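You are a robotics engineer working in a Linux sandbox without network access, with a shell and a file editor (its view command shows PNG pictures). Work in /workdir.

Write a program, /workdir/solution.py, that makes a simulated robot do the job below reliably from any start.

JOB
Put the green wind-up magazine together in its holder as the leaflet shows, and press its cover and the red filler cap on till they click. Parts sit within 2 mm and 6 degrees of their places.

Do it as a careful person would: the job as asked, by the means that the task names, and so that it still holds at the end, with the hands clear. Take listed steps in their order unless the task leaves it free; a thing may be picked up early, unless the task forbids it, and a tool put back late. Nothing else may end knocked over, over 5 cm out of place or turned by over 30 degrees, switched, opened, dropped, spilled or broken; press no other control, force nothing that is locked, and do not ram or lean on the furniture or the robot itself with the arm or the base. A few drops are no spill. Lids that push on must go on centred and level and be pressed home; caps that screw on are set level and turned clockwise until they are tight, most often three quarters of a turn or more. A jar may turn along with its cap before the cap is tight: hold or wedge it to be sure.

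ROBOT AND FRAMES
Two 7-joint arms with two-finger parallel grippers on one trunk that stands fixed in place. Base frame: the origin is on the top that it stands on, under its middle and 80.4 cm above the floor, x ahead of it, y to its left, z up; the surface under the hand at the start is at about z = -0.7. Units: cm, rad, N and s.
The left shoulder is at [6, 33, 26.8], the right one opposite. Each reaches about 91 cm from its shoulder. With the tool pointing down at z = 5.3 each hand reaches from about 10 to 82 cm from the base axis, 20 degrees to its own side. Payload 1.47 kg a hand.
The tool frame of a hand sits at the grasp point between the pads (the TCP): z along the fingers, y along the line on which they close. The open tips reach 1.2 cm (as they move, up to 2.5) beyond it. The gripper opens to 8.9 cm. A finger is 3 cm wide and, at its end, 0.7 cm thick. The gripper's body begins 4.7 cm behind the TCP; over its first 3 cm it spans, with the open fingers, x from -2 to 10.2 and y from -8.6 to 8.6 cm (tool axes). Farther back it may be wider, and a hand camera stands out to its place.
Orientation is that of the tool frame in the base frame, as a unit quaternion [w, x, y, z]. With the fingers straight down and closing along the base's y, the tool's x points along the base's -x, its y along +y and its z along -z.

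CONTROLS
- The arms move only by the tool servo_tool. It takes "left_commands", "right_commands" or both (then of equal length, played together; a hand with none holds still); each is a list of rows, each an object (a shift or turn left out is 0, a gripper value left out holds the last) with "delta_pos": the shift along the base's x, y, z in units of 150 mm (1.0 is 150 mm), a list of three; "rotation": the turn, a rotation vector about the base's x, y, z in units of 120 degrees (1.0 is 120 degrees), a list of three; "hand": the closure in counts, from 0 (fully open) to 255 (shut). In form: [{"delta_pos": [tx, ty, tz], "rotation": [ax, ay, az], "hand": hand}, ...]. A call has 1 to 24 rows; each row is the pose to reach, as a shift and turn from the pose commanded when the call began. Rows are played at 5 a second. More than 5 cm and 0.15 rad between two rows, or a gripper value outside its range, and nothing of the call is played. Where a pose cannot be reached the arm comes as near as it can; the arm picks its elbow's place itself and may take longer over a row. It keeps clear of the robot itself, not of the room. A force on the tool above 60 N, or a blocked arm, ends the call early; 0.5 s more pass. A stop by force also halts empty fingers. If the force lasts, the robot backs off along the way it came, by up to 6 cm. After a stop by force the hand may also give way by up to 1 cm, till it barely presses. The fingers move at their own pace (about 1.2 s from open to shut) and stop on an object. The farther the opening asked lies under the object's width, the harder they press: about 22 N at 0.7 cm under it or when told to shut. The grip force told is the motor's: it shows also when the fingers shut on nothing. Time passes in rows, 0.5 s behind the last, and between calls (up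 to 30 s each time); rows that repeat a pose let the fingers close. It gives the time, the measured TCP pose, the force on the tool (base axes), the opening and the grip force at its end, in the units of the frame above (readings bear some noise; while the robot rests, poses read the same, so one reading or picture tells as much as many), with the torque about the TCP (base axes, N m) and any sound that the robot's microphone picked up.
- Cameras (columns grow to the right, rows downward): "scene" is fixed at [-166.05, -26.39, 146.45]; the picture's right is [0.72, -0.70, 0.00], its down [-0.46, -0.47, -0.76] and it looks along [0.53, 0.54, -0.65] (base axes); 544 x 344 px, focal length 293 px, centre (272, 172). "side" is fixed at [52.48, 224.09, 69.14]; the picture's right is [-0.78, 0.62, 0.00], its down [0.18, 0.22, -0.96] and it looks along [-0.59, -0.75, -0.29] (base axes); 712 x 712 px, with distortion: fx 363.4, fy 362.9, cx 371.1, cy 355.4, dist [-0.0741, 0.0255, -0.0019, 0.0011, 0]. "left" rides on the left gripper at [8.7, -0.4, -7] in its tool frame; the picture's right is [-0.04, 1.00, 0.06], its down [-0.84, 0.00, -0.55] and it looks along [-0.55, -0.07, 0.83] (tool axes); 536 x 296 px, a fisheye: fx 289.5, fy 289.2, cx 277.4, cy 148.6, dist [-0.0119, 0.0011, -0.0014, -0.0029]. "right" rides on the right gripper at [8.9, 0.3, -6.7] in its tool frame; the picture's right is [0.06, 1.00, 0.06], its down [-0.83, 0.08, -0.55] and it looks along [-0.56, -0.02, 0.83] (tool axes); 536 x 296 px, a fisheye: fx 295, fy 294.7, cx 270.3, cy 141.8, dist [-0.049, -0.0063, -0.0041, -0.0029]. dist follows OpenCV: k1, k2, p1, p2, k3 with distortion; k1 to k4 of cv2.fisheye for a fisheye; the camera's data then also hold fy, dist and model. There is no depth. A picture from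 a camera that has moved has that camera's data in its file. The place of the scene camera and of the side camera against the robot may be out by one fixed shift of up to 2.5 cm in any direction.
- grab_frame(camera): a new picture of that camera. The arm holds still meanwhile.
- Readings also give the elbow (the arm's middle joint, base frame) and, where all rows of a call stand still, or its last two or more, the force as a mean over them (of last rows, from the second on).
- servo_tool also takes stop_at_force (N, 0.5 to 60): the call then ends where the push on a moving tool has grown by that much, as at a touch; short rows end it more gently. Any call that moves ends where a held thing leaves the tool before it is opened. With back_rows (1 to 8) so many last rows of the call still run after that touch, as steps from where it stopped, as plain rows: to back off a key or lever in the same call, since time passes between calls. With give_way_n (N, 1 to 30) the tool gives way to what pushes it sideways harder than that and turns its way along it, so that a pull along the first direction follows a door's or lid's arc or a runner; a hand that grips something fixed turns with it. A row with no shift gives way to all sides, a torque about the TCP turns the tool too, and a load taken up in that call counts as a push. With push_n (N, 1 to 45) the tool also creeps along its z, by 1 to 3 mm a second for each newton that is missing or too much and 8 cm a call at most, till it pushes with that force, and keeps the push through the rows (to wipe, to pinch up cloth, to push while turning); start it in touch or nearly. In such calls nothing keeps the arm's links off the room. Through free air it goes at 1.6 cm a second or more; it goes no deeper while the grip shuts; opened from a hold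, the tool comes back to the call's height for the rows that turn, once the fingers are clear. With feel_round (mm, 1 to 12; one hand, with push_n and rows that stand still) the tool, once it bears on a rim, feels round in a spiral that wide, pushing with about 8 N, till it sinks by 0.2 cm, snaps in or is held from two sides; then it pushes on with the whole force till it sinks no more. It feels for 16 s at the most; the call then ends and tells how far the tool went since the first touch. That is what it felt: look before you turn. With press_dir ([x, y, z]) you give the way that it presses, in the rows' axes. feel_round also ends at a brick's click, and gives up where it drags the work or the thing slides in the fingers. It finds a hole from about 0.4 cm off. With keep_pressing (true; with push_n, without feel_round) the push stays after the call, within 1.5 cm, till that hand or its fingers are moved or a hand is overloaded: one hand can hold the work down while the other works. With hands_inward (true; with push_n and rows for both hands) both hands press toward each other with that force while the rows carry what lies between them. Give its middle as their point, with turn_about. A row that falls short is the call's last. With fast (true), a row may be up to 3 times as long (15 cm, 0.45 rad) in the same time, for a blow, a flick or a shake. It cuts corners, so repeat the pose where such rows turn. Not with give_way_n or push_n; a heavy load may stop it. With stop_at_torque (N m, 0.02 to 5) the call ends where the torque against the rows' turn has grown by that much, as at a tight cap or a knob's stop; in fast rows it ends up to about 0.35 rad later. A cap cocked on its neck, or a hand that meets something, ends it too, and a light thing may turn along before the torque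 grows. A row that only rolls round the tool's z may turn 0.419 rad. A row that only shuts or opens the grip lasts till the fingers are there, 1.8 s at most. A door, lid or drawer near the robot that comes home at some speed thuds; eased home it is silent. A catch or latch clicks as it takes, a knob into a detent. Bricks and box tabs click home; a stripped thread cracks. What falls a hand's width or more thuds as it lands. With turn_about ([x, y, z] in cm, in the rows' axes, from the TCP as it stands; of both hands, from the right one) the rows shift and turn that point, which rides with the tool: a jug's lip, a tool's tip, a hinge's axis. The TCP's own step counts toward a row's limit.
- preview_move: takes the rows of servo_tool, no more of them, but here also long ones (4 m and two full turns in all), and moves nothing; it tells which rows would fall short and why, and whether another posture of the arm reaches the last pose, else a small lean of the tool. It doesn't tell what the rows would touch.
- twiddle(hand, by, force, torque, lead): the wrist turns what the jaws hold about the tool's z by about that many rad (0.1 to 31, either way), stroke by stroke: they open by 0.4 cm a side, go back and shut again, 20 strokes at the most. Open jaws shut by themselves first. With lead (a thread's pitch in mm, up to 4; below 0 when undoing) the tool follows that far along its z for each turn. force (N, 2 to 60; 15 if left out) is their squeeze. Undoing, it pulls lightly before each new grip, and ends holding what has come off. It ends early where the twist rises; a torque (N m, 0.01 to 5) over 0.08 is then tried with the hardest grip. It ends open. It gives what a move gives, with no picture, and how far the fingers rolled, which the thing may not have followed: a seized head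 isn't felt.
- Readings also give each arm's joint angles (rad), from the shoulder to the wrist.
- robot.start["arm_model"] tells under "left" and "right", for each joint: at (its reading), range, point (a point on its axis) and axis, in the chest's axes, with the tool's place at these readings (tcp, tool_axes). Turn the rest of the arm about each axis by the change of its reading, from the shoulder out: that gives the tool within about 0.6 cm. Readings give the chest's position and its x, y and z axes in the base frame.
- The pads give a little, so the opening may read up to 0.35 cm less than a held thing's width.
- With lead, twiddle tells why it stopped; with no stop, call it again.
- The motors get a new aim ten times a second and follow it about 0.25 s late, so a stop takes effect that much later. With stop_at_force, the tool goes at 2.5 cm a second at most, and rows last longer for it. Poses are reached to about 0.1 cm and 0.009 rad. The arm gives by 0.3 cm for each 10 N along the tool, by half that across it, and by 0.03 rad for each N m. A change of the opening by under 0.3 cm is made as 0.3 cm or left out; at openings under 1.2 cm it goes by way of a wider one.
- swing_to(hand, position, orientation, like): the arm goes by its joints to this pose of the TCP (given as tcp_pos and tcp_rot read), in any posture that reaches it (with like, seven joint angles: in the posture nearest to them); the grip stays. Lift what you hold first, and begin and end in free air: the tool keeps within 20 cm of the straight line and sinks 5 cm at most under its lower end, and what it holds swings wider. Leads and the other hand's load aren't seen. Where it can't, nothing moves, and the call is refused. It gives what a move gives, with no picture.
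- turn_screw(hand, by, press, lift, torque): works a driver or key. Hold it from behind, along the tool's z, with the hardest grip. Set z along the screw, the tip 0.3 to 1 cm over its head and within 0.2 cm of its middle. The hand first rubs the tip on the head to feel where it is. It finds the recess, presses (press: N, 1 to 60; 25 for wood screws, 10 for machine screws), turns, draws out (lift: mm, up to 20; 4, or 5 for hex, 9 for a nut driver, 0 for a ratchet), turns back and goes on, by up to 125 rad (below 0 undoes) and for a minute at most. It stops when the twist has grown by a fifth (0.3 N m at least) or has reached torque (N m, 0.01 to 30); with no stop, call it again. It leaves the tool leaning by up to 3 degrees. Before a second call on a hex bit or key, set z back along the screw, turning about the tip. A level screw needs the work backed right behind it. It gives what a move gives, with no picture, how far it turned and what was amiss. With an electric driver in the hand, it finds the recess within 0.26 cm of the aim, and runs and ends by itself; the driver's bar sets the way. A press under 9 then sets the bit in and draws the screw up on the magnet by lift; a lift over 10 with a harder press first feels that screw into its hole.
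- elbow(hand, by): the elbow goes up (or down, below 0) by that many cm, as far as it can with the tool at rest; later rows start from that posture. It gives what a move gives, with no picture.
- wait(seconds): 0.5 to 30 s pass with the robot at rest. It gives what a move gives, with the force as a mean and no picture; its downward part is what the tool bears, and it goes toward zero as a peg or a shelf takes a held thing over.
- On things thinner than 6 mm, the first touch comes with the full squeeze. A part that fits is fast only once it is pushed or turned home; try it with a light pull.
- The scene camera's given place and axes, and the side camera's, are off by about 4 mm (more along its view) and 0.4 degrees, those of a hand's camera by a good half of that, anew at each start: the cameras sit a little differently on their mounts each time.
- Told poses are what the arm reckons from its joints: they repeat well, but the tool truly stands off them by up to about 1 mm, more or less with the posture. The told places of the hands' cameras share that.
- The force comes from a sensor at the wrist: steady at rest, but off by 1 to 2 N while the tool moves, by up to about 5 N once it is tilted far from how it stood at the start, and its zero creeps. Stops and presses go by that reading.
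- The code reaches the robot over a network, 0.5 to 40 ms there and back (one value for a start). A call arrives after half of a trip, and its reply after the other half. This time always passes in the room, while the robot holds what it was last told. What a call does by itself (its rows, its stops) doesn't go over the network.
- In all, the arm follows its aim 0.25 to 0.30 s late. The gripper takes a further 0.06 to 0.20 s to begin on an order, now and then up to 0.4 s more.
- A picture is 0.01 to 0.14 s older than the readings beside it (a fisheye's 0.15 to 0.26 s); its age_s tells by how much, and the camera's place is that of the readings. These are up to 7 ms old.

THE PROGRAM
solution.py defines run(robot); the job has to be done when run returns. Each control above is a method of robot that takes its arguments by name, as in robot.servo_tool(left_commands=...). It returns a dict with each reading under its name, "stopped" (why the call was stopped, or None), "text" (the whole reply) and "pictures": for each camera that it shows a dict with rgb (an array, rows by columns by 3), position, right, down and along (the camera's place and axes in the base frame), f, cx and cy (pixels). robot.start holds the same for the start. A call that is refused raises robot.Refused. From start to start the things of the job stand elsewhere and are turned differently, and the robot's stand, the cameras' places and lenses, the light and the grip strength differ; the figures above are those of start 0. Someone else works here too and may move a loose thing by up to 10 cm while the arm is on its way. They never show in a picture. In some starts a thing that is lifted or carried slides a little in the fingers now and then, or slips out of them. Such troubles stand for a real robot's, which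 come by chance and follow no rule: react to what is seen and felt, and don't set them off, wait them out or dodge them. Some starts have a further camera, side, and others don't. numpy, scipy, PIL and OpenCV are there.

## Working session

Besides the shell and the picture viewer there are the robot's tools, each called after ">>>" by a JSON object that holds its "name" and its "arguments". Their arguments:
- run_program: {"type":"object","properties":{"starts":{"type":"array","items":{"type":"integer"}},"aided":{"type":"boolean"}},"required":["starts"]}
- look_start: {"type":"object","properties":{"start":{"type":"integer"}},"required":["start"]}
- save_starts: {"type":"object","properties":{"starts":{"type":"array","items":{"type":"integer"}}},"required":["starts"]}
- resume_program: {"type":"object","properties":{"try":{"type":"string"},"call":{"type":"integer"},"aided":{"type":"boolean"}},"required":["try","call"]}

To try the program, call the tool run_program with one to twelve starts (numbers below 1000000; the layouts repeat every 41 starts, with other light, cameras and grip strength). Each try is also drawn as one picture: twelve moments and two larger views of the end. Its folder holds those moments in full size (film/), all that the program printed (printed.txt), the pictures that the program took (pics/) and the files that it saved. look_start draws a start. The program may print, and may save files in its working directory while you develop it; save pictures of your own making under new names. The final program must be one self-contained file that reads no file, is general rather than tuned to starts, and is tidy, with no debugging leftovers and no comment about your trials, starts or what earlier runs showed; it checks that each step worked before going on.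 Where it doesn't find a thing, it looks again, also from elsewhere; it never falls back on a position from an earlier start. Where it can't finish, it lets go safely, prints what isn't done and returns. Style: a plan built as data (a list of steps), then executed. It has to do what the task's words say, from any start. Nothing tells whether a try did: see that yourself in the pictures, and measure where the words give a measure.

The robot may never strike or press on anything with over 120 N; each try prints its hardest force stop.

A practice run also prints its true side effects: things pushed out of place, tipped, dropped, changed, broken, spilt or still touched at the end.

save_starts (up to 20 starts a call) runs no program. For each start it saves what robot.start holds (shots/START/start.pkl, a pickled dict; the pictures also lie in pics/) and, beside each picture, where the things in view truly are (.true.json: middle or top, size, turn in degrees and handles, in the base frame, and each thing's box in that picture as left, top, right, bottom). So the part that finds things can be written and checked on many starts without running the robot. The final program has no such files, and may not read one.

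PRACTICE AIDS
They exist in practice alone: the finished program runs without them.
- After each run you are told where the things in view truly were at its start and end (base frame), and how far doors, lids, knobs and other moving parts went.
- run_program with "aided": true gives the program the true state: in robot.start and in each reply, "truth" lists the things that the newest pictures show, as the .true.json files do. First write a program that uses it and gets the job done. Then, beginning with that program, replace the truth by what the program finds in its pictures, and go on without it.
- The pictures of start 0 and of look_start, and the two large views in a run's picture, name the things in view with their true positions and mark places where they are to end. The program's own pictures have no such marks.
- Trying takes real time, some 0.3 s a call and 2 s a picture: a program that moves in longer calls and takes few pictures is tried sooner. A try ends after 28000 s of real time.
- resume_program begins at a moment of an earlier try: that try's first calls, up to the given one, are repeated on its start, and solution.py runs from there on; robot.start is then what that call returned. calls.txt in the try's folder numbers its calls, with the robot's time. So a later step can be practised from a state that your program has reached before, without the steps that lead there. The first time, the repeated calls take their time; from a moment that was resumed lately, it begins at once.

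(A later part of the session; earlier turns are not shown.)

>>> {"name": "run_program", "arguments": {"starts": [0,4,6,7,27,33], "aided": true}}

```text
start 0: the program ran to its end; ended at 800 s after 505 calls; force stops 0; side effects: none; picture: runs/013_start0/film.png
truly, at the start (base frame, cm): winding wheel middle [22.8, 42.6, 0.3], turned 41.0 degrees; spring drum middle [42.0, -11.4, 0.3], turned 115.0 degrees; idler gear middle [15.8, 14.8, 0.3], turned -50.0 degrees; feed gear middle [18.0, 22.6, 0.3], turned -149.0 degrees; orange feed tube middle [33.7, -20.6, 0.3], turned -168.0 degrees; ballast weight middle [28.0, 26.7, 0.3], turned -146.0 degrees; green magazine cover middle [43.5, 10.9, 0.1], turned -63.0 degrees; red filler cap middle [29.6, -5.3, 0.1], turned -64.0 degrees; magazine leaflet middle [65.5, 4.7, 13.7], turned -92.0 degrees; green magazine shell middle [28.9, 9.5, 1.3], turned -94.0 degrees; wooden roof middle [20.1, 55.5, 1.3], turned -14.0 degrees
truly, at the end (base frame, cm): winding wheel middle [29.4, 16.8, 1.5], turned 96.0 degrees; spring drum middle [29.1, 13.1, 1.5], turned 144.0 degrees; idler gear middle [27.8, 10.4, 1.5], turned -51.0 degrees; feed gear middle [28.9, 8.2, 1.5], turned 124.0 degrees; orange feed tube middle [30.4, 3.4, 1.5], turned -93.0 degrees; ballast weight middle [27.8, 4.0, 1.5], turned -93.0 degrees; green magazine cover middle [28.9, 9.6, 2.1], turned -93.0 degrees
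Trying to seat the feed gear: there is no way to carry the feed gear.
Trying to seat the orange feed tube: the orange feed tube is not in the fingers.
The magazine is assembled.

start 4: the program ran to its end; ended at 693 s after 439 calls; force stops 0; side effects: none; picture: runs/013_start4/film.png
truly, at the start (base frame, cm): winding wheel middle [47.1, -10.5, 0.1], turned 171.0 degrees; spring drum middle [43.3, 4.2, 0.1], turned -96.0 degrees; idler gear middle [17.3, -11.4, 0.1], turned 158.0 degrees; feed gear middle [50.0, -4.5, 0.1], turned -116.0 degrees; orange feed tube middle [27.5, 17.0, 0.1], turned 46.0 degrees; green magazine cover middle [37.7, -0.4, -0.1], turned -24.0 degrees; red filler cap middle [39.5, 8.2, -0.1], turned -154.0 degrees; magazine leaflet middle [54.8, 16.1, 12.7], turned -47.0 degrees; yellow pellet bottle middle [22.9, -28.0, 6.3], turned 46.0 degrees; green magazine shell middle [27.7, -7.0, 1.0], turned -48.0 degrees; brass thumb nut middle [58.0, -40.8, 4.2], turned -48.0 degrees; grey loader cover middle [62.7, -45.3, 3.0], turned -48.0 degrees; black crank middle [63.5, -46.2, 4.8], turned -48.0 degrees; blue loader body middle [63.1, -45.8, 2.6], turned -48.0 degrees; brass thumb nut middle [66.8, -50.4, 4.2], turned -48.0 degrees
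truly, at the end (base frame, cm): winding wheel middle [22.8, -1.7, 1.2], turned -161.0 degrees; spring drum middle [25.3, -4.4, 1.2], turned -68.0 degrees; idler gear middle [26.3, -7.1, 1.2], turned 171.0 degrees; feed gear middle [28.5, -7.9, 1.2], turned -59.0 degrees; orange feed tube middle [32.9, -10.1, 1.2], turned -48.0 degrees; green magazine cover middle [27.7, -7.0, 1.8], turned -48.0 degrees; red filler cap middle [31.0, -10.9, 3.0], turned -126.0 degrees
The magazine is assembled.

start 6: the program ran to its end; ended at 1030 s after 604 calls; force stops 0; side effects: none; picture: runs/013_start6/film.png
truly, at the start (base frame, cm): winding wheel middle [19.4, 3.3, 0.2], turned 172.0 degrees; spring drum middle [15.9, 18.6, 0.2], turned -19.0 degrees; idler gear middle [36.7, 25.1, 0.2], turned -136.0 degrees; feed gear middle [13.7, -0.1, 0.2], turned -107.0 degrees; orange feed tube middle [33.1, 34.6, 0.2], turned 28.0 degrees; ballast weight middle [47.5, -11.2, 0.2], turned -139.0 degrees; green magazine cover middle [45.0, 4.6, 0.1], turned 166.0 degrees; red filler cap middle [14.6, 28.6, 0.1], turned 61.0 degrees; magazine leaflet middle [65.4, 4.7, 12.7], turned -93.0 degrees; green magazine shell middle [30.2, 7.4, 1.3], turned -93.0 degrees; pen pot middle [30.8, -24.7, 4.3], turned 40.0 degrees; yellow pellet bottle middle [63.2, 43.0, 6.3], turned 37.0 degrees; wooden roof middle [23.6, 51.8, 1.3], turned -9.0 degrees; target rail middle [23.8, 67.7, 0.0], turned -7.0 degrees
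truly, at the end (base frame, cm): spring drum middle [30.4, 11.2, 1.5], turned -26.0 degrees; idler gear middle [29.0, 8.4, 1.5], turned -139.0 degrees; feed gear middle [30.1, 6.0, 1.5], turned -66.0 degrees; orange feed tube middle [31.7, 0.9, 1.5], turned -93.0 degrees; ballast weight middle [28.9, 1.5, 1.5], turned -93.0 degrees; green magazine cover middle [30.2, 7.5, 2.2], turned -93.0 degrees; red filler cap middle [14.6, 28.6, 0.1], turned 61.0 degrees
Trying to seat the feed gear: the feed gear is not where it was seen.
Trying to seat the feed gear: the fingers met something over the feed gear.
Trying to lay the cover on: the green magazine cover does not sit in its place.
Trying to lay the cover on: no hand has room to take the green magazine cover.
Trying to set the filler cap in: no hand has room to take the red filler cap.
Trying to set the filler cap in: no hand has room to take the red filler cap.
Trying to set the filler cap in: no hand has room to take the red filler cap.
Trying to set the filler cap in: no hand has room to take the red filler cap.
Trying to set the filler cap in: no hand has room to take the red filler cap.
Trying to set the filler cap in: no hand has room to take the red filler cap.
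Trying to set the filler cap in: no hand has room to take the red filler cap.
Trying to set the filler cap in: no hand has room to take the red filler cap.
Trying to set the filler cap in: no hand has room to take the red filler cap.
Trying to set the filler cap in: no hand has room to take the red filler cap.
Not done: set the filler cap in; press the filler cap till it clicks.

start 7: the program ran to its end; ended at 621 s after 279 calls; force stops 0; side effects: none; picture: runs/013_start7/film.png
truly, at the start (base frame, cm): winding wheel middle [42.3, 45.3, 0.6], turned -80.0 degrees; spring drum middle [7.5, 59.8, 0.6], turned -143.0 degrees; idler gear middle [16.4, 34.5, 0.6], turned -109.0 degrees; feed gear middle [37.2, 53.7, 0.6], turned 70.0 degrees; orange feed tube middle [30.1, 23.8, 0.6], turned 62.0 degrees; ballast weight middle [16.8, 13.3, 0.6], turned 65.0 degrees; green magazine cover middle [27.1, 70.1, 0.5], turned -19.0 degrees; red filler cap middle [21.3, 24.0, 0.5], turned 15.0 degrees; yellow pellet bottle middle [39.9, 14.5, 6.8], turned 25.0 degrees; loader leaflet middle [64.2, -10.6, 14.4], turned -88.0 degrees; brass thumb nut middle [28.0, -4.8, 5.2], turned -88.0 degrees; black crank middle [28.8, -13.2, 5.9], turned -88.0 degrees; grey loader cover middle [28.7, -12.0, 3.9], turned -88.0 degrees; wooden roof middle [6.9, 86.4, 1.7], turned 7.0 degrees; blue loader body middle [28.8, -12.6, 3.4], turned -88.0 degrees; brass thumb nut middle [28.6, -19.1, 5.2], turned -88.0 degrees
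truly, at the end (base frame, cm): winding wheel middle [26.4, 50.3, 1.9], turned 56.0 degrees; spring drum middle [26.5, 46.4, 1.9], turned 71.0 degrees; idler gear middle [16.4, 34.5, 0.6], turned -109.0 degrees; feed gear middle [37.2, 53.7, 0.6], turned 70.0 degrees; orange feed tube middle [30.1, 23.8, 0.6], turned 62.0 degrees; ballast weight middle [16.8, 13.3, 0.6], turned 65.0 degrees; green magazine cover middle [27.1, 70.1, 0.5], turned -19.0 degrees; red filler cap middle [21.3, 24.0, 0.5], turned 15.0 degrees
Trying to seat the spring drum: the spring drum is not where it was seen.
Trying to seat the spring drum: there is no way to carry the spring drum.
Trying to seat the spring drum: there is no way to carry the spring drum.
Trying to seat the spring drum: there is no way to carry the spring drum.
Trying to seat the idler gear: no hand has room to take the idler gear.
Trying to seat the idler gear: no hand has room to take the idler gear.
Trying to seat the idler gear: no hand has room to take the idler gear.
Trying to seat the idler gear: no hand has room to take the idler gear.
Trying to seat the idler gear: no hand has room to take the idler gear.
Trying to seat the idler gear: no hand has room to take the idler gear.
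Trying to seat the idler gear: no hand has room to take the idler gear.
Trying to seat the idler gear: no hand has room to take the idler gear.
Trying to seat the idler gear: no hand has room to take the idler gear.
Trying to seat the idler gear: no hand has room to take the idler gear.
Not done: seat the idler gear; seat the feed gear; seat the orange feed tube; seat the ballast weight; lay the cover on; press the cover till it clicks; set the filler cap in; press the filler cap till it clicks.

start 27: the program ran to its end; ended at 960 s after 553 calls; force stops 0; side effects: none; picture: runs/013_start27/film.png
truly, at the start (base frame, cm): winding wheel middle [33.6, -12.7, 0.1], turned 139.0 degrees; spring drum middle [1.5, 10.6, 0.1], turned -173.0 degrees; idler gear middle [17.0, 24.3, 0.1], turned -5.0 degrees; feed gear middle [-2.7, -8.6, 0.1], turned 69.0 degrees; orange feed tube middle [25.4, -0.2, 0.1], turned 136.0 degrees; ballast weight middle [35.8, -23.1, 0.1], turned 60.0 degrees; green magazine cover middle [5.8, -17.2, 0.0], turned 140.0 degrees; red filler cap middle [16.4, 13.5, 0.0], turned -15.0 degrees; magazine leaflet middle [40.7, 15.9, 12.3], turned -53.0 degrees; brass thumb nut middle [41.7, -38.1, 4.2], turned -51.0 degrees; black crank middle [46.6, -43.7, 4.8], turned -51.0 degrees; grey loader cover middle [45.9, -42.8, 3.0], turned -51.0 degrees; blue loader body middle [46.3, -43.2, 2.6], turned -51.0 degrees; brass thumb nut middle [49.6, -47.9, 4.2], turned -51.0 degrees; yellow pellet bottle middle [23.9, -37.9, 5.7], turned -38.0 degrees; loader leaflet middle [70.9, -22.9, 12.3], turned -51.0 degrees
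truly, at the end (base frame, cm): winding wheel middle [11.2, 0.9, 1.3], turned 174.0 degrees; feed gear middle [16.2, -5.4, 1.3], turned 177.0 degrees; orange feed tube middle [20.2, -7.8, 1.3], turned -52.0 degrees; ballast weight middle [18.1, -9.0, 1.3], turned 129.0 degrees; green magazine cover middle [15.4, -4.4, 1.8], turned -52.0 degrees; red filler cap middle [18.4, -8.4, 3.0], turned -36.0 degrees
Trying to seat the ballast weight: the ballast weight is not in the fingers.
The magazine is assembled.

start 33: the program ran to its end; ended at 920 s after 518 calls; force stops 0; side effects: none; picture: runs/013_start33/film.png
truly, at the start (base frame, cm): winding wheel middle [31.0, 1.3, 0.6], turned 170.0 degrees; spring drum middle [28.5, 31.9, 0.6], turned 63.0 degrees; idler gear middle [35.0, 24.1, 0.6], turned -145.0 degrees; feed gear middle [32.2, -14.7, 0.6], turned -128.0 degrees; orange feed tube middle [32.0, 15.1, 0.6], turned 165.0 degrees; ballast weight middle [10.2, 41.2, 0.6], turned -105.0 degrees; green magazine cover middle [40.6, 10.7, 0.5], turned 99.0 degrees; red filler cap middle [11.6, 5.1, 0.5], turned -172.0 degrees; magazine leaflet middle [58.8, 10.2, 14.9], turned -90.0 degrees; pen pot middle [51.3, 50.9, 4.9], turned 9.0 degrees; green magazine shell middle [22.6, 10.0, 1.6], turned -90.0 degrees
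truly, at the end (base frame, cm): winding wheel middle [22.6, 17.1, 1.8], turned -174.0 degrees; spring drum middle [22.7, 13.5, 1.8], turned 0.0 degrees; idler gear middle [21.5, 10.8, 1.8], turned -145.0 degrees; feed gear middle [22.7, 8.7, 1.8], turned -98.0 degrees; orange feed tube middle [24.4, 4.2, 1.8], turned -89.0 degrees; ballast weight middle [10.2, 41.2, 0.6], turned -105.0 degrees; green magazine cover middle [40.6, 10.7, 0.5], turned 99.0 degrees; red filler cap middle [11.6, 5.1, 0.5], turned -172.0 degrees
Trying to seat the orange feed tube: the orange feed tube is not where it was seen.
Trying to seat the ballast weight: no hand has room to take the ballast weight.
Trying to seat the ballast weight: no hand has room to take the ballast weight.
Trying to seat the ballast weight: no hand has room to take the ballast weight.
Trying to seat the ballast weight: no hand has room to take the ballast weight.
Trying to seat the ballast weight: the ballast weight is not near where it was.
Trying to seat the ballast weight: the ballast weight is not near where it was.
Trying to seat the ballast weight: the ballast weight is not near where it was.
Trying to seat the ballast weight: the ballast weight is not near where it was.
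Trying to seat the ballast weight: the ballast weight is not near where it was.
Trying to seat the ballast weight: the ballast weight is not near where it was.
Not done: seat the ballast weight; lay the cover on; press the cover till it clicks; set the filler cap in; press the filler cap till it clicks.
```

```bash
cd /workdir && ls && ls src dev runs | head -100 && wc -l src/*.py
```

```text
__pycache__
dev
pics
runs
shots
solution.py
src
start0
dev:
a.png
b.png
base0.py
base1.py
build.sh
c.png
c39.pkl
c39b.pkl
cam0.py
d.py
fake.py
fit0.py
h_collect.py
h_exp.py
h_log.py
h_swing.py
h_truth.py
lay0.png
lay1.png
lay2.png
layouts.py
lg
mont.py
show.py
sol.py
src_old
sub.py
t1.py
t10.py
t11.py
t12.py
t13.py
t2.py
t3.py
t4.py
t5.py
t6.py
t7.py
t8.py
t9.py

runs:
002_start1
005_start0
006_start30
007_start39
008_start4
009_start0
009_start27
009_start35
010_start1
010_start2
010_start29
010_start3
010_start31
010_start35
010_start4
010_start5
010_start6
010_start7
010_start8
010_start9
011_start5
012_start1
012_start5
013_start0
013_start27
013_start33
013_start4
013_start6
013_start7

src:
a_head.py
b_solids.py
c_shapes.py
d_fit.py
e_arm.py
f_space.py
g_find.py
h_bench.py
i_job.py
   80 src/a_head.py
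   73 src/b_solids.py
  111 src/c_shapes.py
  144 src/d_fit.py
  189 src/e_arm.py
   99 src/f_space.py
  190 src/g_find.py
  258 src/h_bench.py
  382 src/i_job.py
 1526 total
```

```bash
cd /workdir && cat src/a_head.py src/b_solids.py src/c_shapes.py
```

```text
"""Assembles the green wind-up magazine in its holder.

The hand cameras survey the bench, are calibrated on the holder, and measure
every part by fitting its edges. Lengths are in cm, angles in rad, forces in N.
"""
from dataclasses import dataclass
from functools import lru_cache
from itertools import chain, islice, product

import cv2
import numpy as np
from scipy import ndimage
from scipy.spatial.transform import Rotation

UP = np.array([0.0, 0.0, 1.0])
FULL_OPENING = 8.88


class Trouble(Exception):
    """A step did not work."""


def turn(vector):
    """The matrix of a rotation vector."""
    return cv2.Rodrigues(np.asarray(vector, float))[0]


def turn_between(start, end):
    return Rotation.from_matrix(end @ start.T).as_rotvec()


def wrap(angle):
    return (angle + np.pi) % (2 * np.pi) - np.pi


def unit(vectors):
    return vectors / (np.linalg.norm(vectors, axis=-1, keepdims=True) + 1e-12)


def tool_axes(heading, pitch=0.0):
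    """Fingers down, the camera's side toward `heading` and raised by `pitch`."""
    return turn([0, 0, heading]) @ turn([0, -pitch, 0]) @ np.diag([1.0, -1.0, -1.0])


def tip_reach(opening):
    """How far the finger tips stand beyond the TCP; they swing on 5.5 cm links."""
    return np.sqrt(5.5 ** 2 - (opening / 2 - 0.89) ** 2) - 3.0


@dataclass
class Pose:
    position: np.ndarray
    axes: np.ndarray

    def shifted(self, shift):
        return Pose(self.position + shift, self.axes)

    def at_height(self, z):
        return Pose(np.r_[self.position[:2], z], self.axes)

    def turned(self, angle):
        """Turned about the vertical through its origin."""
        return Pose(self.position, turn(angle * UP) @ self.axes)

    def world(self, points):
        return points @ self.axes.T + self.position

    def local(self, points):
        return (points - self.position) @ self.axes

    def carry(self, inner):
        """The pose that `inner`, given in this frame, has outside it."""
        return Pose(self.world(inner.position), self.axes @ inner.axes)

    def inverse(self):
        return Pose(self.local(np.zeros(3)), self.axes.T)

    def apart(self, other):
        """The distance to another pose, with a radian counted as 10 cm."""
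        return np.linalg.norm(self.position - other.position) + 7 * np.linalg.norm(self.axes - other.axes)
# ---------------------------------------------------------------- solids

class Box:
    def __init__(self, x, y, z):
        self.low, self.high = np.sort([x, y, z]).T.astype(float)

    def edges(self, eye, spacing):
        """Points on the edges that face the eye, their directions and, on the outline, the way out."""
        bounds = np.array([self.low, self.high])
        facing = np.array([eye < self.low, eye > self.high])
        found = []
        for axis, i, j in product(range(3), (0, 1), (0, 1)):
            a, b = (axis + 1) % 3, (axis + 2) % 3
            length = self.high[axis] - self.low[axis]
            if length < 0.3 or not (facing[i, a] or facing[j, b]):
                continue
            count = max(2, int(length / spacing))
            rows = np.zeros((count, 3, 3))
            rows[:, 0, axis] = self.low[axis] + length * (np.arange(count) + 0.7) / (count + 0.4)
            rows[:, 0, a], rows[:, 0, b] = bounds[i, a], bounds[j, b]
            rows[:, 1, axis] = 1
            if facing[i, a] != facing[j, b]:
                rows[:, 2, a], rows[:, 2, b] = 2 * i - 1, 2 * j - 1
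            found.append(rows)
        return np.concatenate(found) if found else np.zeros((0, 3, 3))

    def hides(self, points, eye, grow=-0.015):
        """Which points' lines of sight pass through the solid."""
        way = eye - points + 1e-9
        first, second = (self.low - grow - points) / way, (self.high + grow - points) / way
        enter, leave = np.minimum(first, second).max(-1), np.maximum(first, second).min(-1)
        return (enter < leave) & (leave > 0) & (enter < 1)


class Cylinder:
    """Stands upright; with no height it is a circle, such as the mouth of a hole."""

    def __init__(self, radius, z, at=(0, 0)):
        self.radius, self.at = radius, np.array(at, float)
        self.low, self.high = np.r_[self.at - radius, z[0]], np.r_[self.at + radius, z[1]]

    def edges(self, eye, spacing):
        count = max(12, int(2 * np.pi * self.radius / spacing))
        angles = 2 * np.pi * np.arange(count) / count
        out = np.c_[np.cos(angles), np.sin(angles), np.zeros(count)]
        along = np.c_[-out[:, 1], out[:, 0], np.zeros(count)]
        toward = eye[:2] - self.at
        near = out[:, :2] @ toward > self.radius
        rim = np.r_[self.at, 0] + self.radius * out
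        found = [np.stack([rim + self.high[2] * UP, along, out * ~near[:, None]], 1)]
        height = self.high[2] - self.low[2]
        if height > 0 and near.any():
            found.append(np.stack([rim + self.low[2] * UP, along, out], 1)[near])
            count = int(height / spacing)
            levels = self.low[2] + height * (np.arange(count) + 0.7) / (count + 0.4)
            for side in (-1, 1):
                angle = np.arctan2(*toward[::-1]) + side * np.arccos(self.radius / np.hypot(*toward))
                rows = np.zeros((count, 3, 3))
                rows[:, 2, :2] = np.cos(angle), np.sin(angle)
                rows[:, 0] = np.c_[self.at + self.radius * rows[:, 2, :2], levels]
                rows[:, 1] = UP
                found.append(rows)
        return np.concatenate(found)

    def hides(self, points, eye, grow=-0.015):
        if self.high[2] - self.low[2] + 2 * grow <= 0:
            return np.zeros(len(points), bool)
        way = eye - points + 1e-9
        ends = np.array([self.low[2] - grow, self.high[2] + grow])
        enter, leave = np.sort((ends - points[:, 2:]) / way[:, 2:]).clip(0, 1).T
        flat, start = way[:, :2], points[:, :2] - self.at
        nearest = np.clip(-(start * flat).sum(1) / (flat * flat).sum(1), enter, leave)
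        return (enter < leave) & (np.hypot(*(start + nearest[:, None] * flat).T) < self.radius + grow)
# ---------------------------------------------------------------- the kit

ROUND = 24


@dataclass(eq=False)
class Shape:
    """Solids at the kit's nominal size; the first is the one that is gripped."""
    name: str
    solids: list
    tint: tuple = None     # weights of the log colours that set it off from its ground
    spacing: float = 0.15  # of the points on its edges
    colour: tuple = None   # ranges of log red/green, green/blue and brightness, less those of the bench
    turns: int = ROUND     # in how many evenly spaced turns about the vertical it is the same

    @property
    def top(self):
        return self.solids[0].high[2]


def gear(hub, disc):
    return [Cylinder(hub, (0.57, 1.875)), Cylinder(disc, (0, 0.57)), Cylinder(0.295, (1.875, 1.875))]


CORNERS = list(product((-1, 1), (-1, 1)))
PINS = [(-7.119, 0), (-3.483, 0), (-0.761, -1.144), (1.341, 0)]
FILLER_HOLE = (5.19, -0.19)
FLOOR, BED, RIM, PIN_TOP = 0.25, 0.33, 1.06, 2.08  # heights in the shell; the parts stand at BED

HOLDER = Shape("holder", [
    Box((-10.68, 10.68), (-4.513, 4.513), (-0.89, 0)),
    *[Box((3.5 * i, 6.45 * i), (2.97 * j, 4.015 * j), (0, 0.55)) for i, j in CORNERS],
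    *[Box((8.54 * i, 9.58 * i), (1.58 * j, 2.76 * j), (0, 0.3)) for i, j in CORNERS],
    *[Cylinder(0.336, (0, 0.175), (9.808 * i, 3.733 * j)) for i, j in CORNERS]], (1, -0.3, -0.7), 0.35)
SHELL = Shape("shell", [
    Box((-8.47, 8.47), (-2.89, 2.89), (0, FLOOR)),
    *[Box((-8.47, 8.47), (2.65 * j, 2.89 * j), (0, RIM)) for j in (-1, 1)],
    *[Box((-8.47, -8.23), (1.35 * j, 2.89 * j), (0, RIM)) for j in (-1, 1)],
    Box((8.23, 8.47), (-2.89, 1.06), (0, RIM)), Box((8.0, 8.14), (-2.4, 0.6), (0, 1.28)),
    Box((-6.8, 2.2), (2.46, 2.6), (0, 1.28)), Box((-6.8, 7.6), (-2.6, -2.46), (0, 1.28)),
    Box((3.42, 7.6), (0.9, 1.1), (0, 0.88)), Box((3.42, 7.6), (2.4, 2.6), (0, 0.88)),
    Box((3.9, 7.1), (0.3, 0.5), (0, 0.88)), Box((3.9, 7.1), (-2.22, -2.03), (0, 0.88)),
    Box((3.33, 3.53), (-1.65, -0.05), (0, 0.88)), Box((7.43, 7.65), (-1.65, -0.05), (0, 0.88)),
    *[Cylinder(0.2, (PIN_TOP, PIN_TOP), pin) for pin in PINS]], (-1.6, 1.6, 0), 0.3)
GREY = (-0.15, 0.15), (-0.25, 0.3)
DRUM = Shape("spring drum", gear(1.648, 1.92), colour=(*GREY, (-0.5, 0.8)))
WHEEL = Shape("winding wheel", gear(0.85, 1.72), colour=(*GREY, (-2.0, -0.5)))
IDLER = Shape("idler gear", gear(0.71, 1.02), (-0.7, 0, 0.7), colour=((-0.9, -0.1), (-1.2, -0.25), (-1.2, 0.3)))
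FEED = Shape("feed gear", gear(1.0, 1.33), colour=(*GREY, (-0.4, 0.8)))
TUBE = Shape("orange feed tube", [Box((-2.93, 2.26), (-0.6, 0.6), (0.15, 1.875)),
                                  Box((2.2, 2.92), (-0.555, 0.555), (0.15, 1.36))],
             (0.7, 0, -0.7), colour=((0.2, 1.1), (0.35, 2.5), (-0.9, 0.5)), turns=1)
BALLAST = Shape("ballast weight", [Box((-1.9, 1.9), (-1.085, 1.085), (0.15, 1.875))],
                colour=(*GREY, (-0.9, 0.8)), turns=2)
COVER = Shape("green magazine cover", [Box((-8.47, 8.47), (-2.88, 2.88), (0, 1.6)), Cylinder(0.824, (1.6, 1.6), FILLER_HOLE)],
              (-0.3, 1.5, -1.2), 0.25, colour=((-0.4, 0.0), (0.15, 1.0), (-1.0, 0.1)), turns=1)
CAP = Shape("red filler cap", [Cylinder(0.905, (0.6, 1.6)), Cylinder(1.134, (0.36, 0.6))],
            (0.7, -0.7, 0), colour=((0.45, 2.0), (-0.3, 0.9), (-1.3, 0.2)))

X, Y, Z, YAW, SCALE, STRETCH, ROLL, NOD = range(8)


class Thing:
    """A shape at a place. SCALE is the size of its ground plan and STRETCH that of its height."""

    def __init__(self, shape, position, yaw=0.0, size=(1.0, 1.0)):
        self.shape, self.state = shape, np.r_[position, yaw, size, 0.0, 0.0]

    @property
    def position(self):
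        return self.state[:3].copy()

    @property
    def size(self):
        return self.state[[SCALE, STRETCH]]

    @property
    def pose(self):
        return Pose(self.position, turn(self.state[YAW] * UP) @ turn([self.state[ROLL], self.state[NOD], 0]))

    def moved_to(self, pose):
        moved = Thing(self.shape, pose.position, turn_between(np.eye(3), pose.axes)[2], self.size)
        moved.state[ROLL:] = turn_between(np.eye(3), moved.pose.axes.T @ pose.axes)[:2]
        return moved

    def world(self, points):
        return self.pose.world(points * self.size[[0, 0, 1]])

    def local(self, points):
        return self.pose.local(points) / self.size[[0, 0, 1]]

    def edges(self, eye, spacing=None):
        eye = self.local(eye)
        return np.concatenate([solid.edges(eye, spacing or self.shape.spacing) for solid in self.shape.solids])

    def hides(self, points, eye, grow=-0.015):
        points, eye = self.local(points), self.local(eye)
        return np.any([solid.hides(points, eye, grow) for solid in self.shape.solids], axis=0)

    def covers(self, point, grow=0.2):
        """Whether the point lies within its ground plan."""
        return self.hides(point[None] - 10 * UP, point + 10 * UP, grow)[0]

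    def spheres(self):
        """Its upper edges, as spheres of no radius."""
        points = self.world(self.edges(self.position + 500 * UP, 0.7)[:, 0])
        return np.c_[points, np.zeros(len(points))]

    def free(self, doubt, *indices):
        """Unknowns for `fit`."""
        return [(self.state, index, doubt) for index in indices]
```

```bash
cd /workdir && cat src/e_arm.py src/f_space.py
```

```text
# ---------------------------------------------------------------- arms

WRIST_LENGTH = 24.7


def beads(start, end, radius, count):
    """Spheres (x, y, z, radius) in a row."""
    return np.c_[np.linspace(start, end, count), np.full(count, radius)]


def gap_between(first, second):
    apart = np.linalg.norm(first[:, None, :3] - second[None, :, :3], axis=2)
    return (apart - first[:, None, 3] - second[None, :, 3]).min()


MAST = np.vstack([beads([0, 0, 1], [0, 0, 6], 5.0, 3), beads([-8, 0, 10], [4.0, 0, 10], 3.4, 6),
                  beads([-2, 0, 12], [-15, 0, 70], 2.4, 20), beads([-12, -4, 79], [-12, 4, 79], 6.5, 3)])


def hand_spheres(pose, opening):
    """The gripper above its finger tips, with its camera and the box opposite."""
    rows = [beads([8.9, 0, -7.6], [9.6, 0, -8.6], 2.3, 2), beads([8, 0, -10], [4, 0, -13], 1.6, 3)]
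    for side in (-1, 1):
        finger, end = side * opening / 2, tip_reach(opening)
        rows += [beads([0, side * 1.8, -8.5], [0, side * 1.0, -14], 3.8, 3),
                 beads([-4.6, side, -9.5], [-4.6, side, -13], 2.2, 2),
                 beads([0, finger + side * 0.4, end - 4], [0, finger + side * 2.6, end - 7.5], 1.8, 3)]
    spheres = np.vstack(rows)
    spheres[:, :3] = pose.world(spheres[:, :3])
    return spheres


class Arm:
    """One arm: its kinematics and its plain moves. `readings` is shared with the other arm."""

    def __init__(self, robot, side, readings):
        self.robot, self.side, self.readings = robot, side, readings
        self.model = {key: np.array(value, float) for key, value in robot.start["arm_model"][side].items()}
        self.chest = np.array(readings["chest position"], float)
        self.shoulder = self.model["point"][0] + self.chest
        self.aim, self.parking = self.pose, self.joints
        picture = robot.start["pictures"][side]
        self.lens = self.pose.local(np.array(picture["position"]))
        self.sight = np.array(picture["along"]) @ self.pose.axes
        self.mount_error = np.zeros(6)
        self.clicks, self.barred = 0, []

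    @property
    def pose(self):
        axes = Rotation.from_quat(np.roll(self.readings[self.side + "_tcp_rot"], -1)).as_matrix()
        return Pose(np.array(self.readings[self.side + "_tcp_pos"], float), axes)

    @property
    def joints(self):
        return np.array(self.readings[self.side + "_joint angles"], float)

    @property
    def opening(self):
        return self.readings[self.side + "_opening"]

    def chain(self, joints):
        """The joints' points and axes, and the tool's pose."""
        spin, shift, points, axes = np.eye(3), self.chest, [], []
        for point, axis, angle in zip(self.model["point"], self.model["axis"], joints - self.model["at"]):
            points.append(spin @ point + shift)
            axes.append(spin @ axis)
            spin = spin @ turn(axis * angle)
            shift = points[-1] - spin @ point
        tool = Pose(spin @ self.model["tcp"] + shift, spin @ self.model["tool_axes"].T)
        return np.array(points), np.array(axes), tool

    def polar(self, pose):
        """The wrist's radius and bearing about the shoulder; the tool's height, twist and pitch."""
        wrist = pose.world(-WRIST_LENGTH * UP) - self.shoulder
        bearing = np.arctan2(wrist[1], wrist[0])
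        heading = np.arctan2(pose.axes[0, 1], -pose.axes[1, 1])
        return np.array([np.hypot(*wrist[:2]), bearing, pose.position[2], wrap(heading - bearing),
                         np.arctan2(pose.axes[2, 0], -pose.axes[2, 2])])

    def from_polar(self, radius, bearing, height, twist, pitch):
        axes = tool_axes(bearing + twist, pitch)
        wrist = self.shoulder + radius * np.array([np.cos(bearing), np.sin(bearing), 0])
        return Pose(wrist + WRIST_LENGTH * axes[:, 2], axes).at_height(height)

    def posture(self, pose):
        """The joint angles that reach the pose with the elbow up, or None."""
        if not 19 < np.linalg.norm(pose.world(-WRIST_LENGTH * UP) - self.shoulder) < 71.5:
            return None
        if any(pose.apart(barred) < 5 for barred in self.barred):
            return None
        _, bearing, _, twist, _ = self.polar(pose)
        first, last = np.sign(self.model["axis"][[0, 6], 2])
        joints = np.array([first * bearing, -0.1, 0, 2.1, 0, 1.14, last * twist])
        ease = np.array([1, 1, 0.1, 1, 1, 1, 1])
        for _ in range(30):
            points, axes, tool = self.chain(joints)
            miss = np.r_[(pose.position - tool.position) / 30, turn_between(tool.axes, pose.axes)]
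            if np.abs(miss).max() < 2e-3:
                low, high = self.model["range"].T
                return joints if np.all((joints > low + 0.06) & (joints < high - 0.06)) else None
            slope = np.c_[np.cross(axes, tool.position - points) / 30, axes].T
            step = ease * (slope.T @ np.linalg.solve(slope * ease @ slope.T + 1e-3 * np.eye(6), miss))
            joints = joints + step / max(1, np.abs(step).max() / 0.4)
        return None

    def pedestal(self):
        foot = np.r_[self.shoulder[:2], 0]
        return np.vstack([beads(foot - UP, foot, 6.3, 1), beads(foot + 3 * UP, foot + 15 * UP, 5.0, 5),
                          beads(foot + 19 * UP, foot, 6.0, 1), beads(self.shoulder, foot, 10.0, 1)])

    def links(self, joints):
        """Spheres round the upper arm, and round the forearm and wrist."""
        points, axes, tool = self.chain(joints)
        bend = points[4] + axes[4] * ((points[3] - points[4]) @ axes[4])
        upper = np.vstack([beads(points[1], points[2], 7.0, 6)[1:], beads(points[3], bend, 7.5, 2)])
        lower = np.vstack([beads(bend, points[4], 5.5, 7), beads(points[4] - 3 * axes[5], points[4] + 3 * axes[5], 5.5, 2),
                           beads(tool.world(-WRIST_LENGTH * UP), tool.world(-17 * UP), 4.6, 3)])
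        return upper, lower

    def body(self, joints):
        return np.vstack([*self.links(joints), hand_spheres(self.chain(joints)[2], FULL_OPENING)])

    def looking_at(self, target, distance, heading, slant):
        """The pose in which the camera aims at the target, `slant` off the vertical."""
        axes = tool_axes(heading, np.arctan2(-self.sight[0], self.sight[2]) - slant)
        return Pose(target - axes @ (self.lens + distance * self.sight), axes)

    def _note(self, reply, aim):
        """Takes in a reply; True if the move went all the way."""
        self.readings.update(reply)
        self.clicks += any(sound in str(reply.get("heard")) for sound in ("snap", "click"))
        whole = not reply["stopped"] and "out of reach" not in reply["text"]
        self.aim = aim if whole and aim is not None else self.pose
        return whole

    def _rows(self, pose, stride, rests, opening=None):
        shift, spin = pose.position - self.aim.position, turn_between(self.aim.axes, pose.axes)
        count = int(max(np.linalg.norm(shift) / stride, np.linalg.norm(spin) / 0.13)) + 1
        count = min(count, 24 - rests)
        grip = {} if opening is None else {"hand": float(np.clip(255 * (1 - opening / FULL_OPENING), 0, 255))}
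        shares = [step / count for step in range(1, count + 1)] + [1.0] * rests
        return {self.side + "_commands": [{"delta_pos": (shift * share / 15).tolist(),
                                           "rotation": (spin * share / np.radians(120)).tolist(), **grip}
                                          for share in shares]}

    def can_slide(self, pose):
        return "fall short" not in self.robot.preview_move(**self._rows(pose, 4.0, 0))["text"]

    def slide(self, pose, stride=3.0, rests=1, opening=None, **options):
        """Moves in a straight line."""
        reply = self.robot.servo_tool(**self._rows(pose, stride, rests, opening), **options)
        return self._note(reply, None if "push_n" in options else pose)

    def lower(self, goal, beyond, slack=0.3):
        """Goes down through the goal till it touches, twice if it stops short; gives the height left over the goal."""
        for _ in range(2):
            self.slide(goal.shifted(-beyond * UP), 0.15, stop_at_force=3.5)
            if self.pose.position[2] < goal.position[2] + slack:
                break
        return self.pose.position[2] - goal.position[2]

    def rise(self, height, stride=2.0):
        """Goes straight up, if the TCP is under that height."""
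        if self.aim.position[2] < height - 0.1:
            self.slide(self.aim.at_height(height), stride)

    def set_opening(self, opening):
        if abs(opening - self.opening) > 0.1:
            self.slide(self.aim, opening=opening, rests=2)

    def swing(self, pose, joints):
        """Moves by the joints; where that is refused, a short way in a straight line."""
        orientation = np.roll(Rotation.from_matrix(pose.axes).as_quat(), 1)
        try:
            return self._note(self.robot.swing_to(hand=self.side, position=pose.position.tolist(),
                                                  orientation=orientation.tolist(), like=joints.tolist()), pose)
        except self.robot.Refused:
            if pose.apart(self.aim) < 25 and self.can_slide(pose):
                return self.slide(pose)
            self.barred.append(pose)
            return False

    def rest(self):
        self._note(self.robot.wait(seconds=0.5), self.aim)

    def look(self):
        self.rest()
        picture = self.robot.grab_frame(camera=self.side)["pictures"][self.side]
        return View(picture, self.pose, self.opening, self.mount_error)
# ---------------------------------------------------------------- free space

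COMPASS = np.array([[np.cos(angle), np.sin(angle)] for angle in np.radians(np.arange(0, 360, 5))])
GRID_CORNER, GRID_SHAPE = np.array([-40, -100, 0]), (140, 220, 46)
TALLEST = 30
AMPLE = 2.5


def tip_spheres(pose, opening):
    half, end = opening / 2 + 0.4, tip_reach(opening) - 0.4
    spheres = np.vstack([beads([-1.1, side * half, end - up], [1.1, side * half, end - up], 0.45 + 0.1 * up, 4)
                         for side in (-1, 1) for up in (0, 0.8, 2)])
    spheres[:, :3] = pose.world(spheres[:, :3])
    return spheres


class Space:
    """Where the arms may go: inside a convex fence, above what stands on the bench and clear of the robot."""

    def __init__(self, arms):
        self.arms, self.fence = arms, np.zeros(len(COMPASS))
        for arm in arms:
            self.allow(np.vstack([arm.body(arm.joints), MAST, [*arm.shoulder, 13]]))
        self.set_relief(np.full(GRID_SHAPE[:2], TALLEST), 0.0)

    def other(self, arm):
        return self.arms[arm is self.arms[0]]

    def allow(self, spheres):
        self.fence = np.maximum(self.fence, (spheres[:, :2] @ COMPASS.T + spheres[:, 3:]).max(0))

    def set_relief(self, heights, bench):
        self.heights, self.corner = heights, GRID_CORNER + bench * UP
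        solid = np.arange(GRID_SHAPE[2]) <= heights[..., None]
        self.distance = ndimage.distance_transform_edt(~solid) - (ndimage.distance_transform_edt(solid) - 1).clip(0)

    def above_relief(self, spheres):
        """The gap to the relief. As that overstates things, gaps under 1 cm only shrink toward 0."""
        cells = (spheres[:, :3] - self.corner).T
        gap = (ndimage.map_coordinates(self.distance, cells, order=1, mode="nearest") - spheres[:, 3]).min()
        return gap if gap > 1 else 2 / (3 - gap)

    def room(self, arm, postures, opening, load=None):
        """The least gap that the arm leaves in these postures while the other arm is parked.

        With `load` (points in the tool's frame), these and the finger tips count too.
        """
        other = self.other(arm)
        fixed = np.vstack([MAST, np.vstack([other.pedestal(), other.body(other.parking)]) + (0, 0, 0, 2.5)])
        pedestal, least = arm.pedestal(), np.inf
        for joints in postures:
            tool = arm.chain(joints)[2]
            upper, lower = arm.links(joints)
            hand = hand_spheres(tool, opening)
            if load is not None:
                hand = np.vstack([hand, tip_spheres(tool, opening), np.c_[tool.world(load), np.zeros(len(load))]])
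            outer, whole = np.vstack([lower[4:], hand]), np.vstack([upper, lower, hand])
            inside = (self.fence - whole[:, :2] @ COMPASS.T - whole[:, 3:]).min()
            least = min(least, AMPLE + 2 * inside, self.above_relief(outer), gap_between(outer, pedestal),
                        gap_between(whole, fixed))
        return least

    def room_at(self, arm, poses, opening, load=None):
        postures = []
        for pose in poses:
            postures.append(arm.posture(pose))
            if postures[-1] is None:
                return -np.inf
        return self.room(arm, postures, opening, load)

    def route(self, arm, goal, load):
        """The lowest way to the goal that leaves ample room, else the roomiest: its room and its stops."""
        start, end = arm.polar(arm.aim), arm.polar(goal)
        wanted = min(self.room(arm, [arm.joints], arm.opening, load), self.room_at(arm, [goal], arm.opening, load))
        wanted = min(AMPLE, wanted - 0.12 * abs(wanted) - 0.02)
        best = -np.inf, []
        for height, bulge in product(np.arange(min(start[2], end[2]), 60, 5), (0, 7, -7, 15, -15)):
            hops = int(max(np.max(np.abs(end - start) / (9, 1.0, np.inf, 7, 0.35)), abs(bulge) / 4)) + 1
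            shares = np.linspace(0, 1, hops + 1)
            path = start + shares[:, None] * (end - start)
            path[:, 0] += bulge * np.sin(np.pi * shares)
            path[:, 2] = path[:, 2].clip(height)
            poses = [arm.aim.at_height(height)][:int(height > start[2] + 0.2)]
            poses += [arm.from_polar(*place) for place in path[1:-1]]
            poses += [goal.at_height(height)][:int(height > end[2] + 0.2)] + [goal]
            postures = [arm.posture(pose) for pose in poses]
            if any(joints is None for joints in postures):
                continue
            room = np.inf
            for before, after in zip([arm.joints, *postures], postures):
                count = int(np.max(np.abs(after - before) * (12, 10, 6, 8, 4, 5, 2.5))) + 2
                room = min(room, self.room(arm, np.linspace(before, after, count)[1:], arm.opening, load))
                if room < best[0]:
                    break
            if room > best[0] + 0.03:
                best = room, list(zip(poses, postures))
            if best[0] >= wanted:
                break
        return best
```

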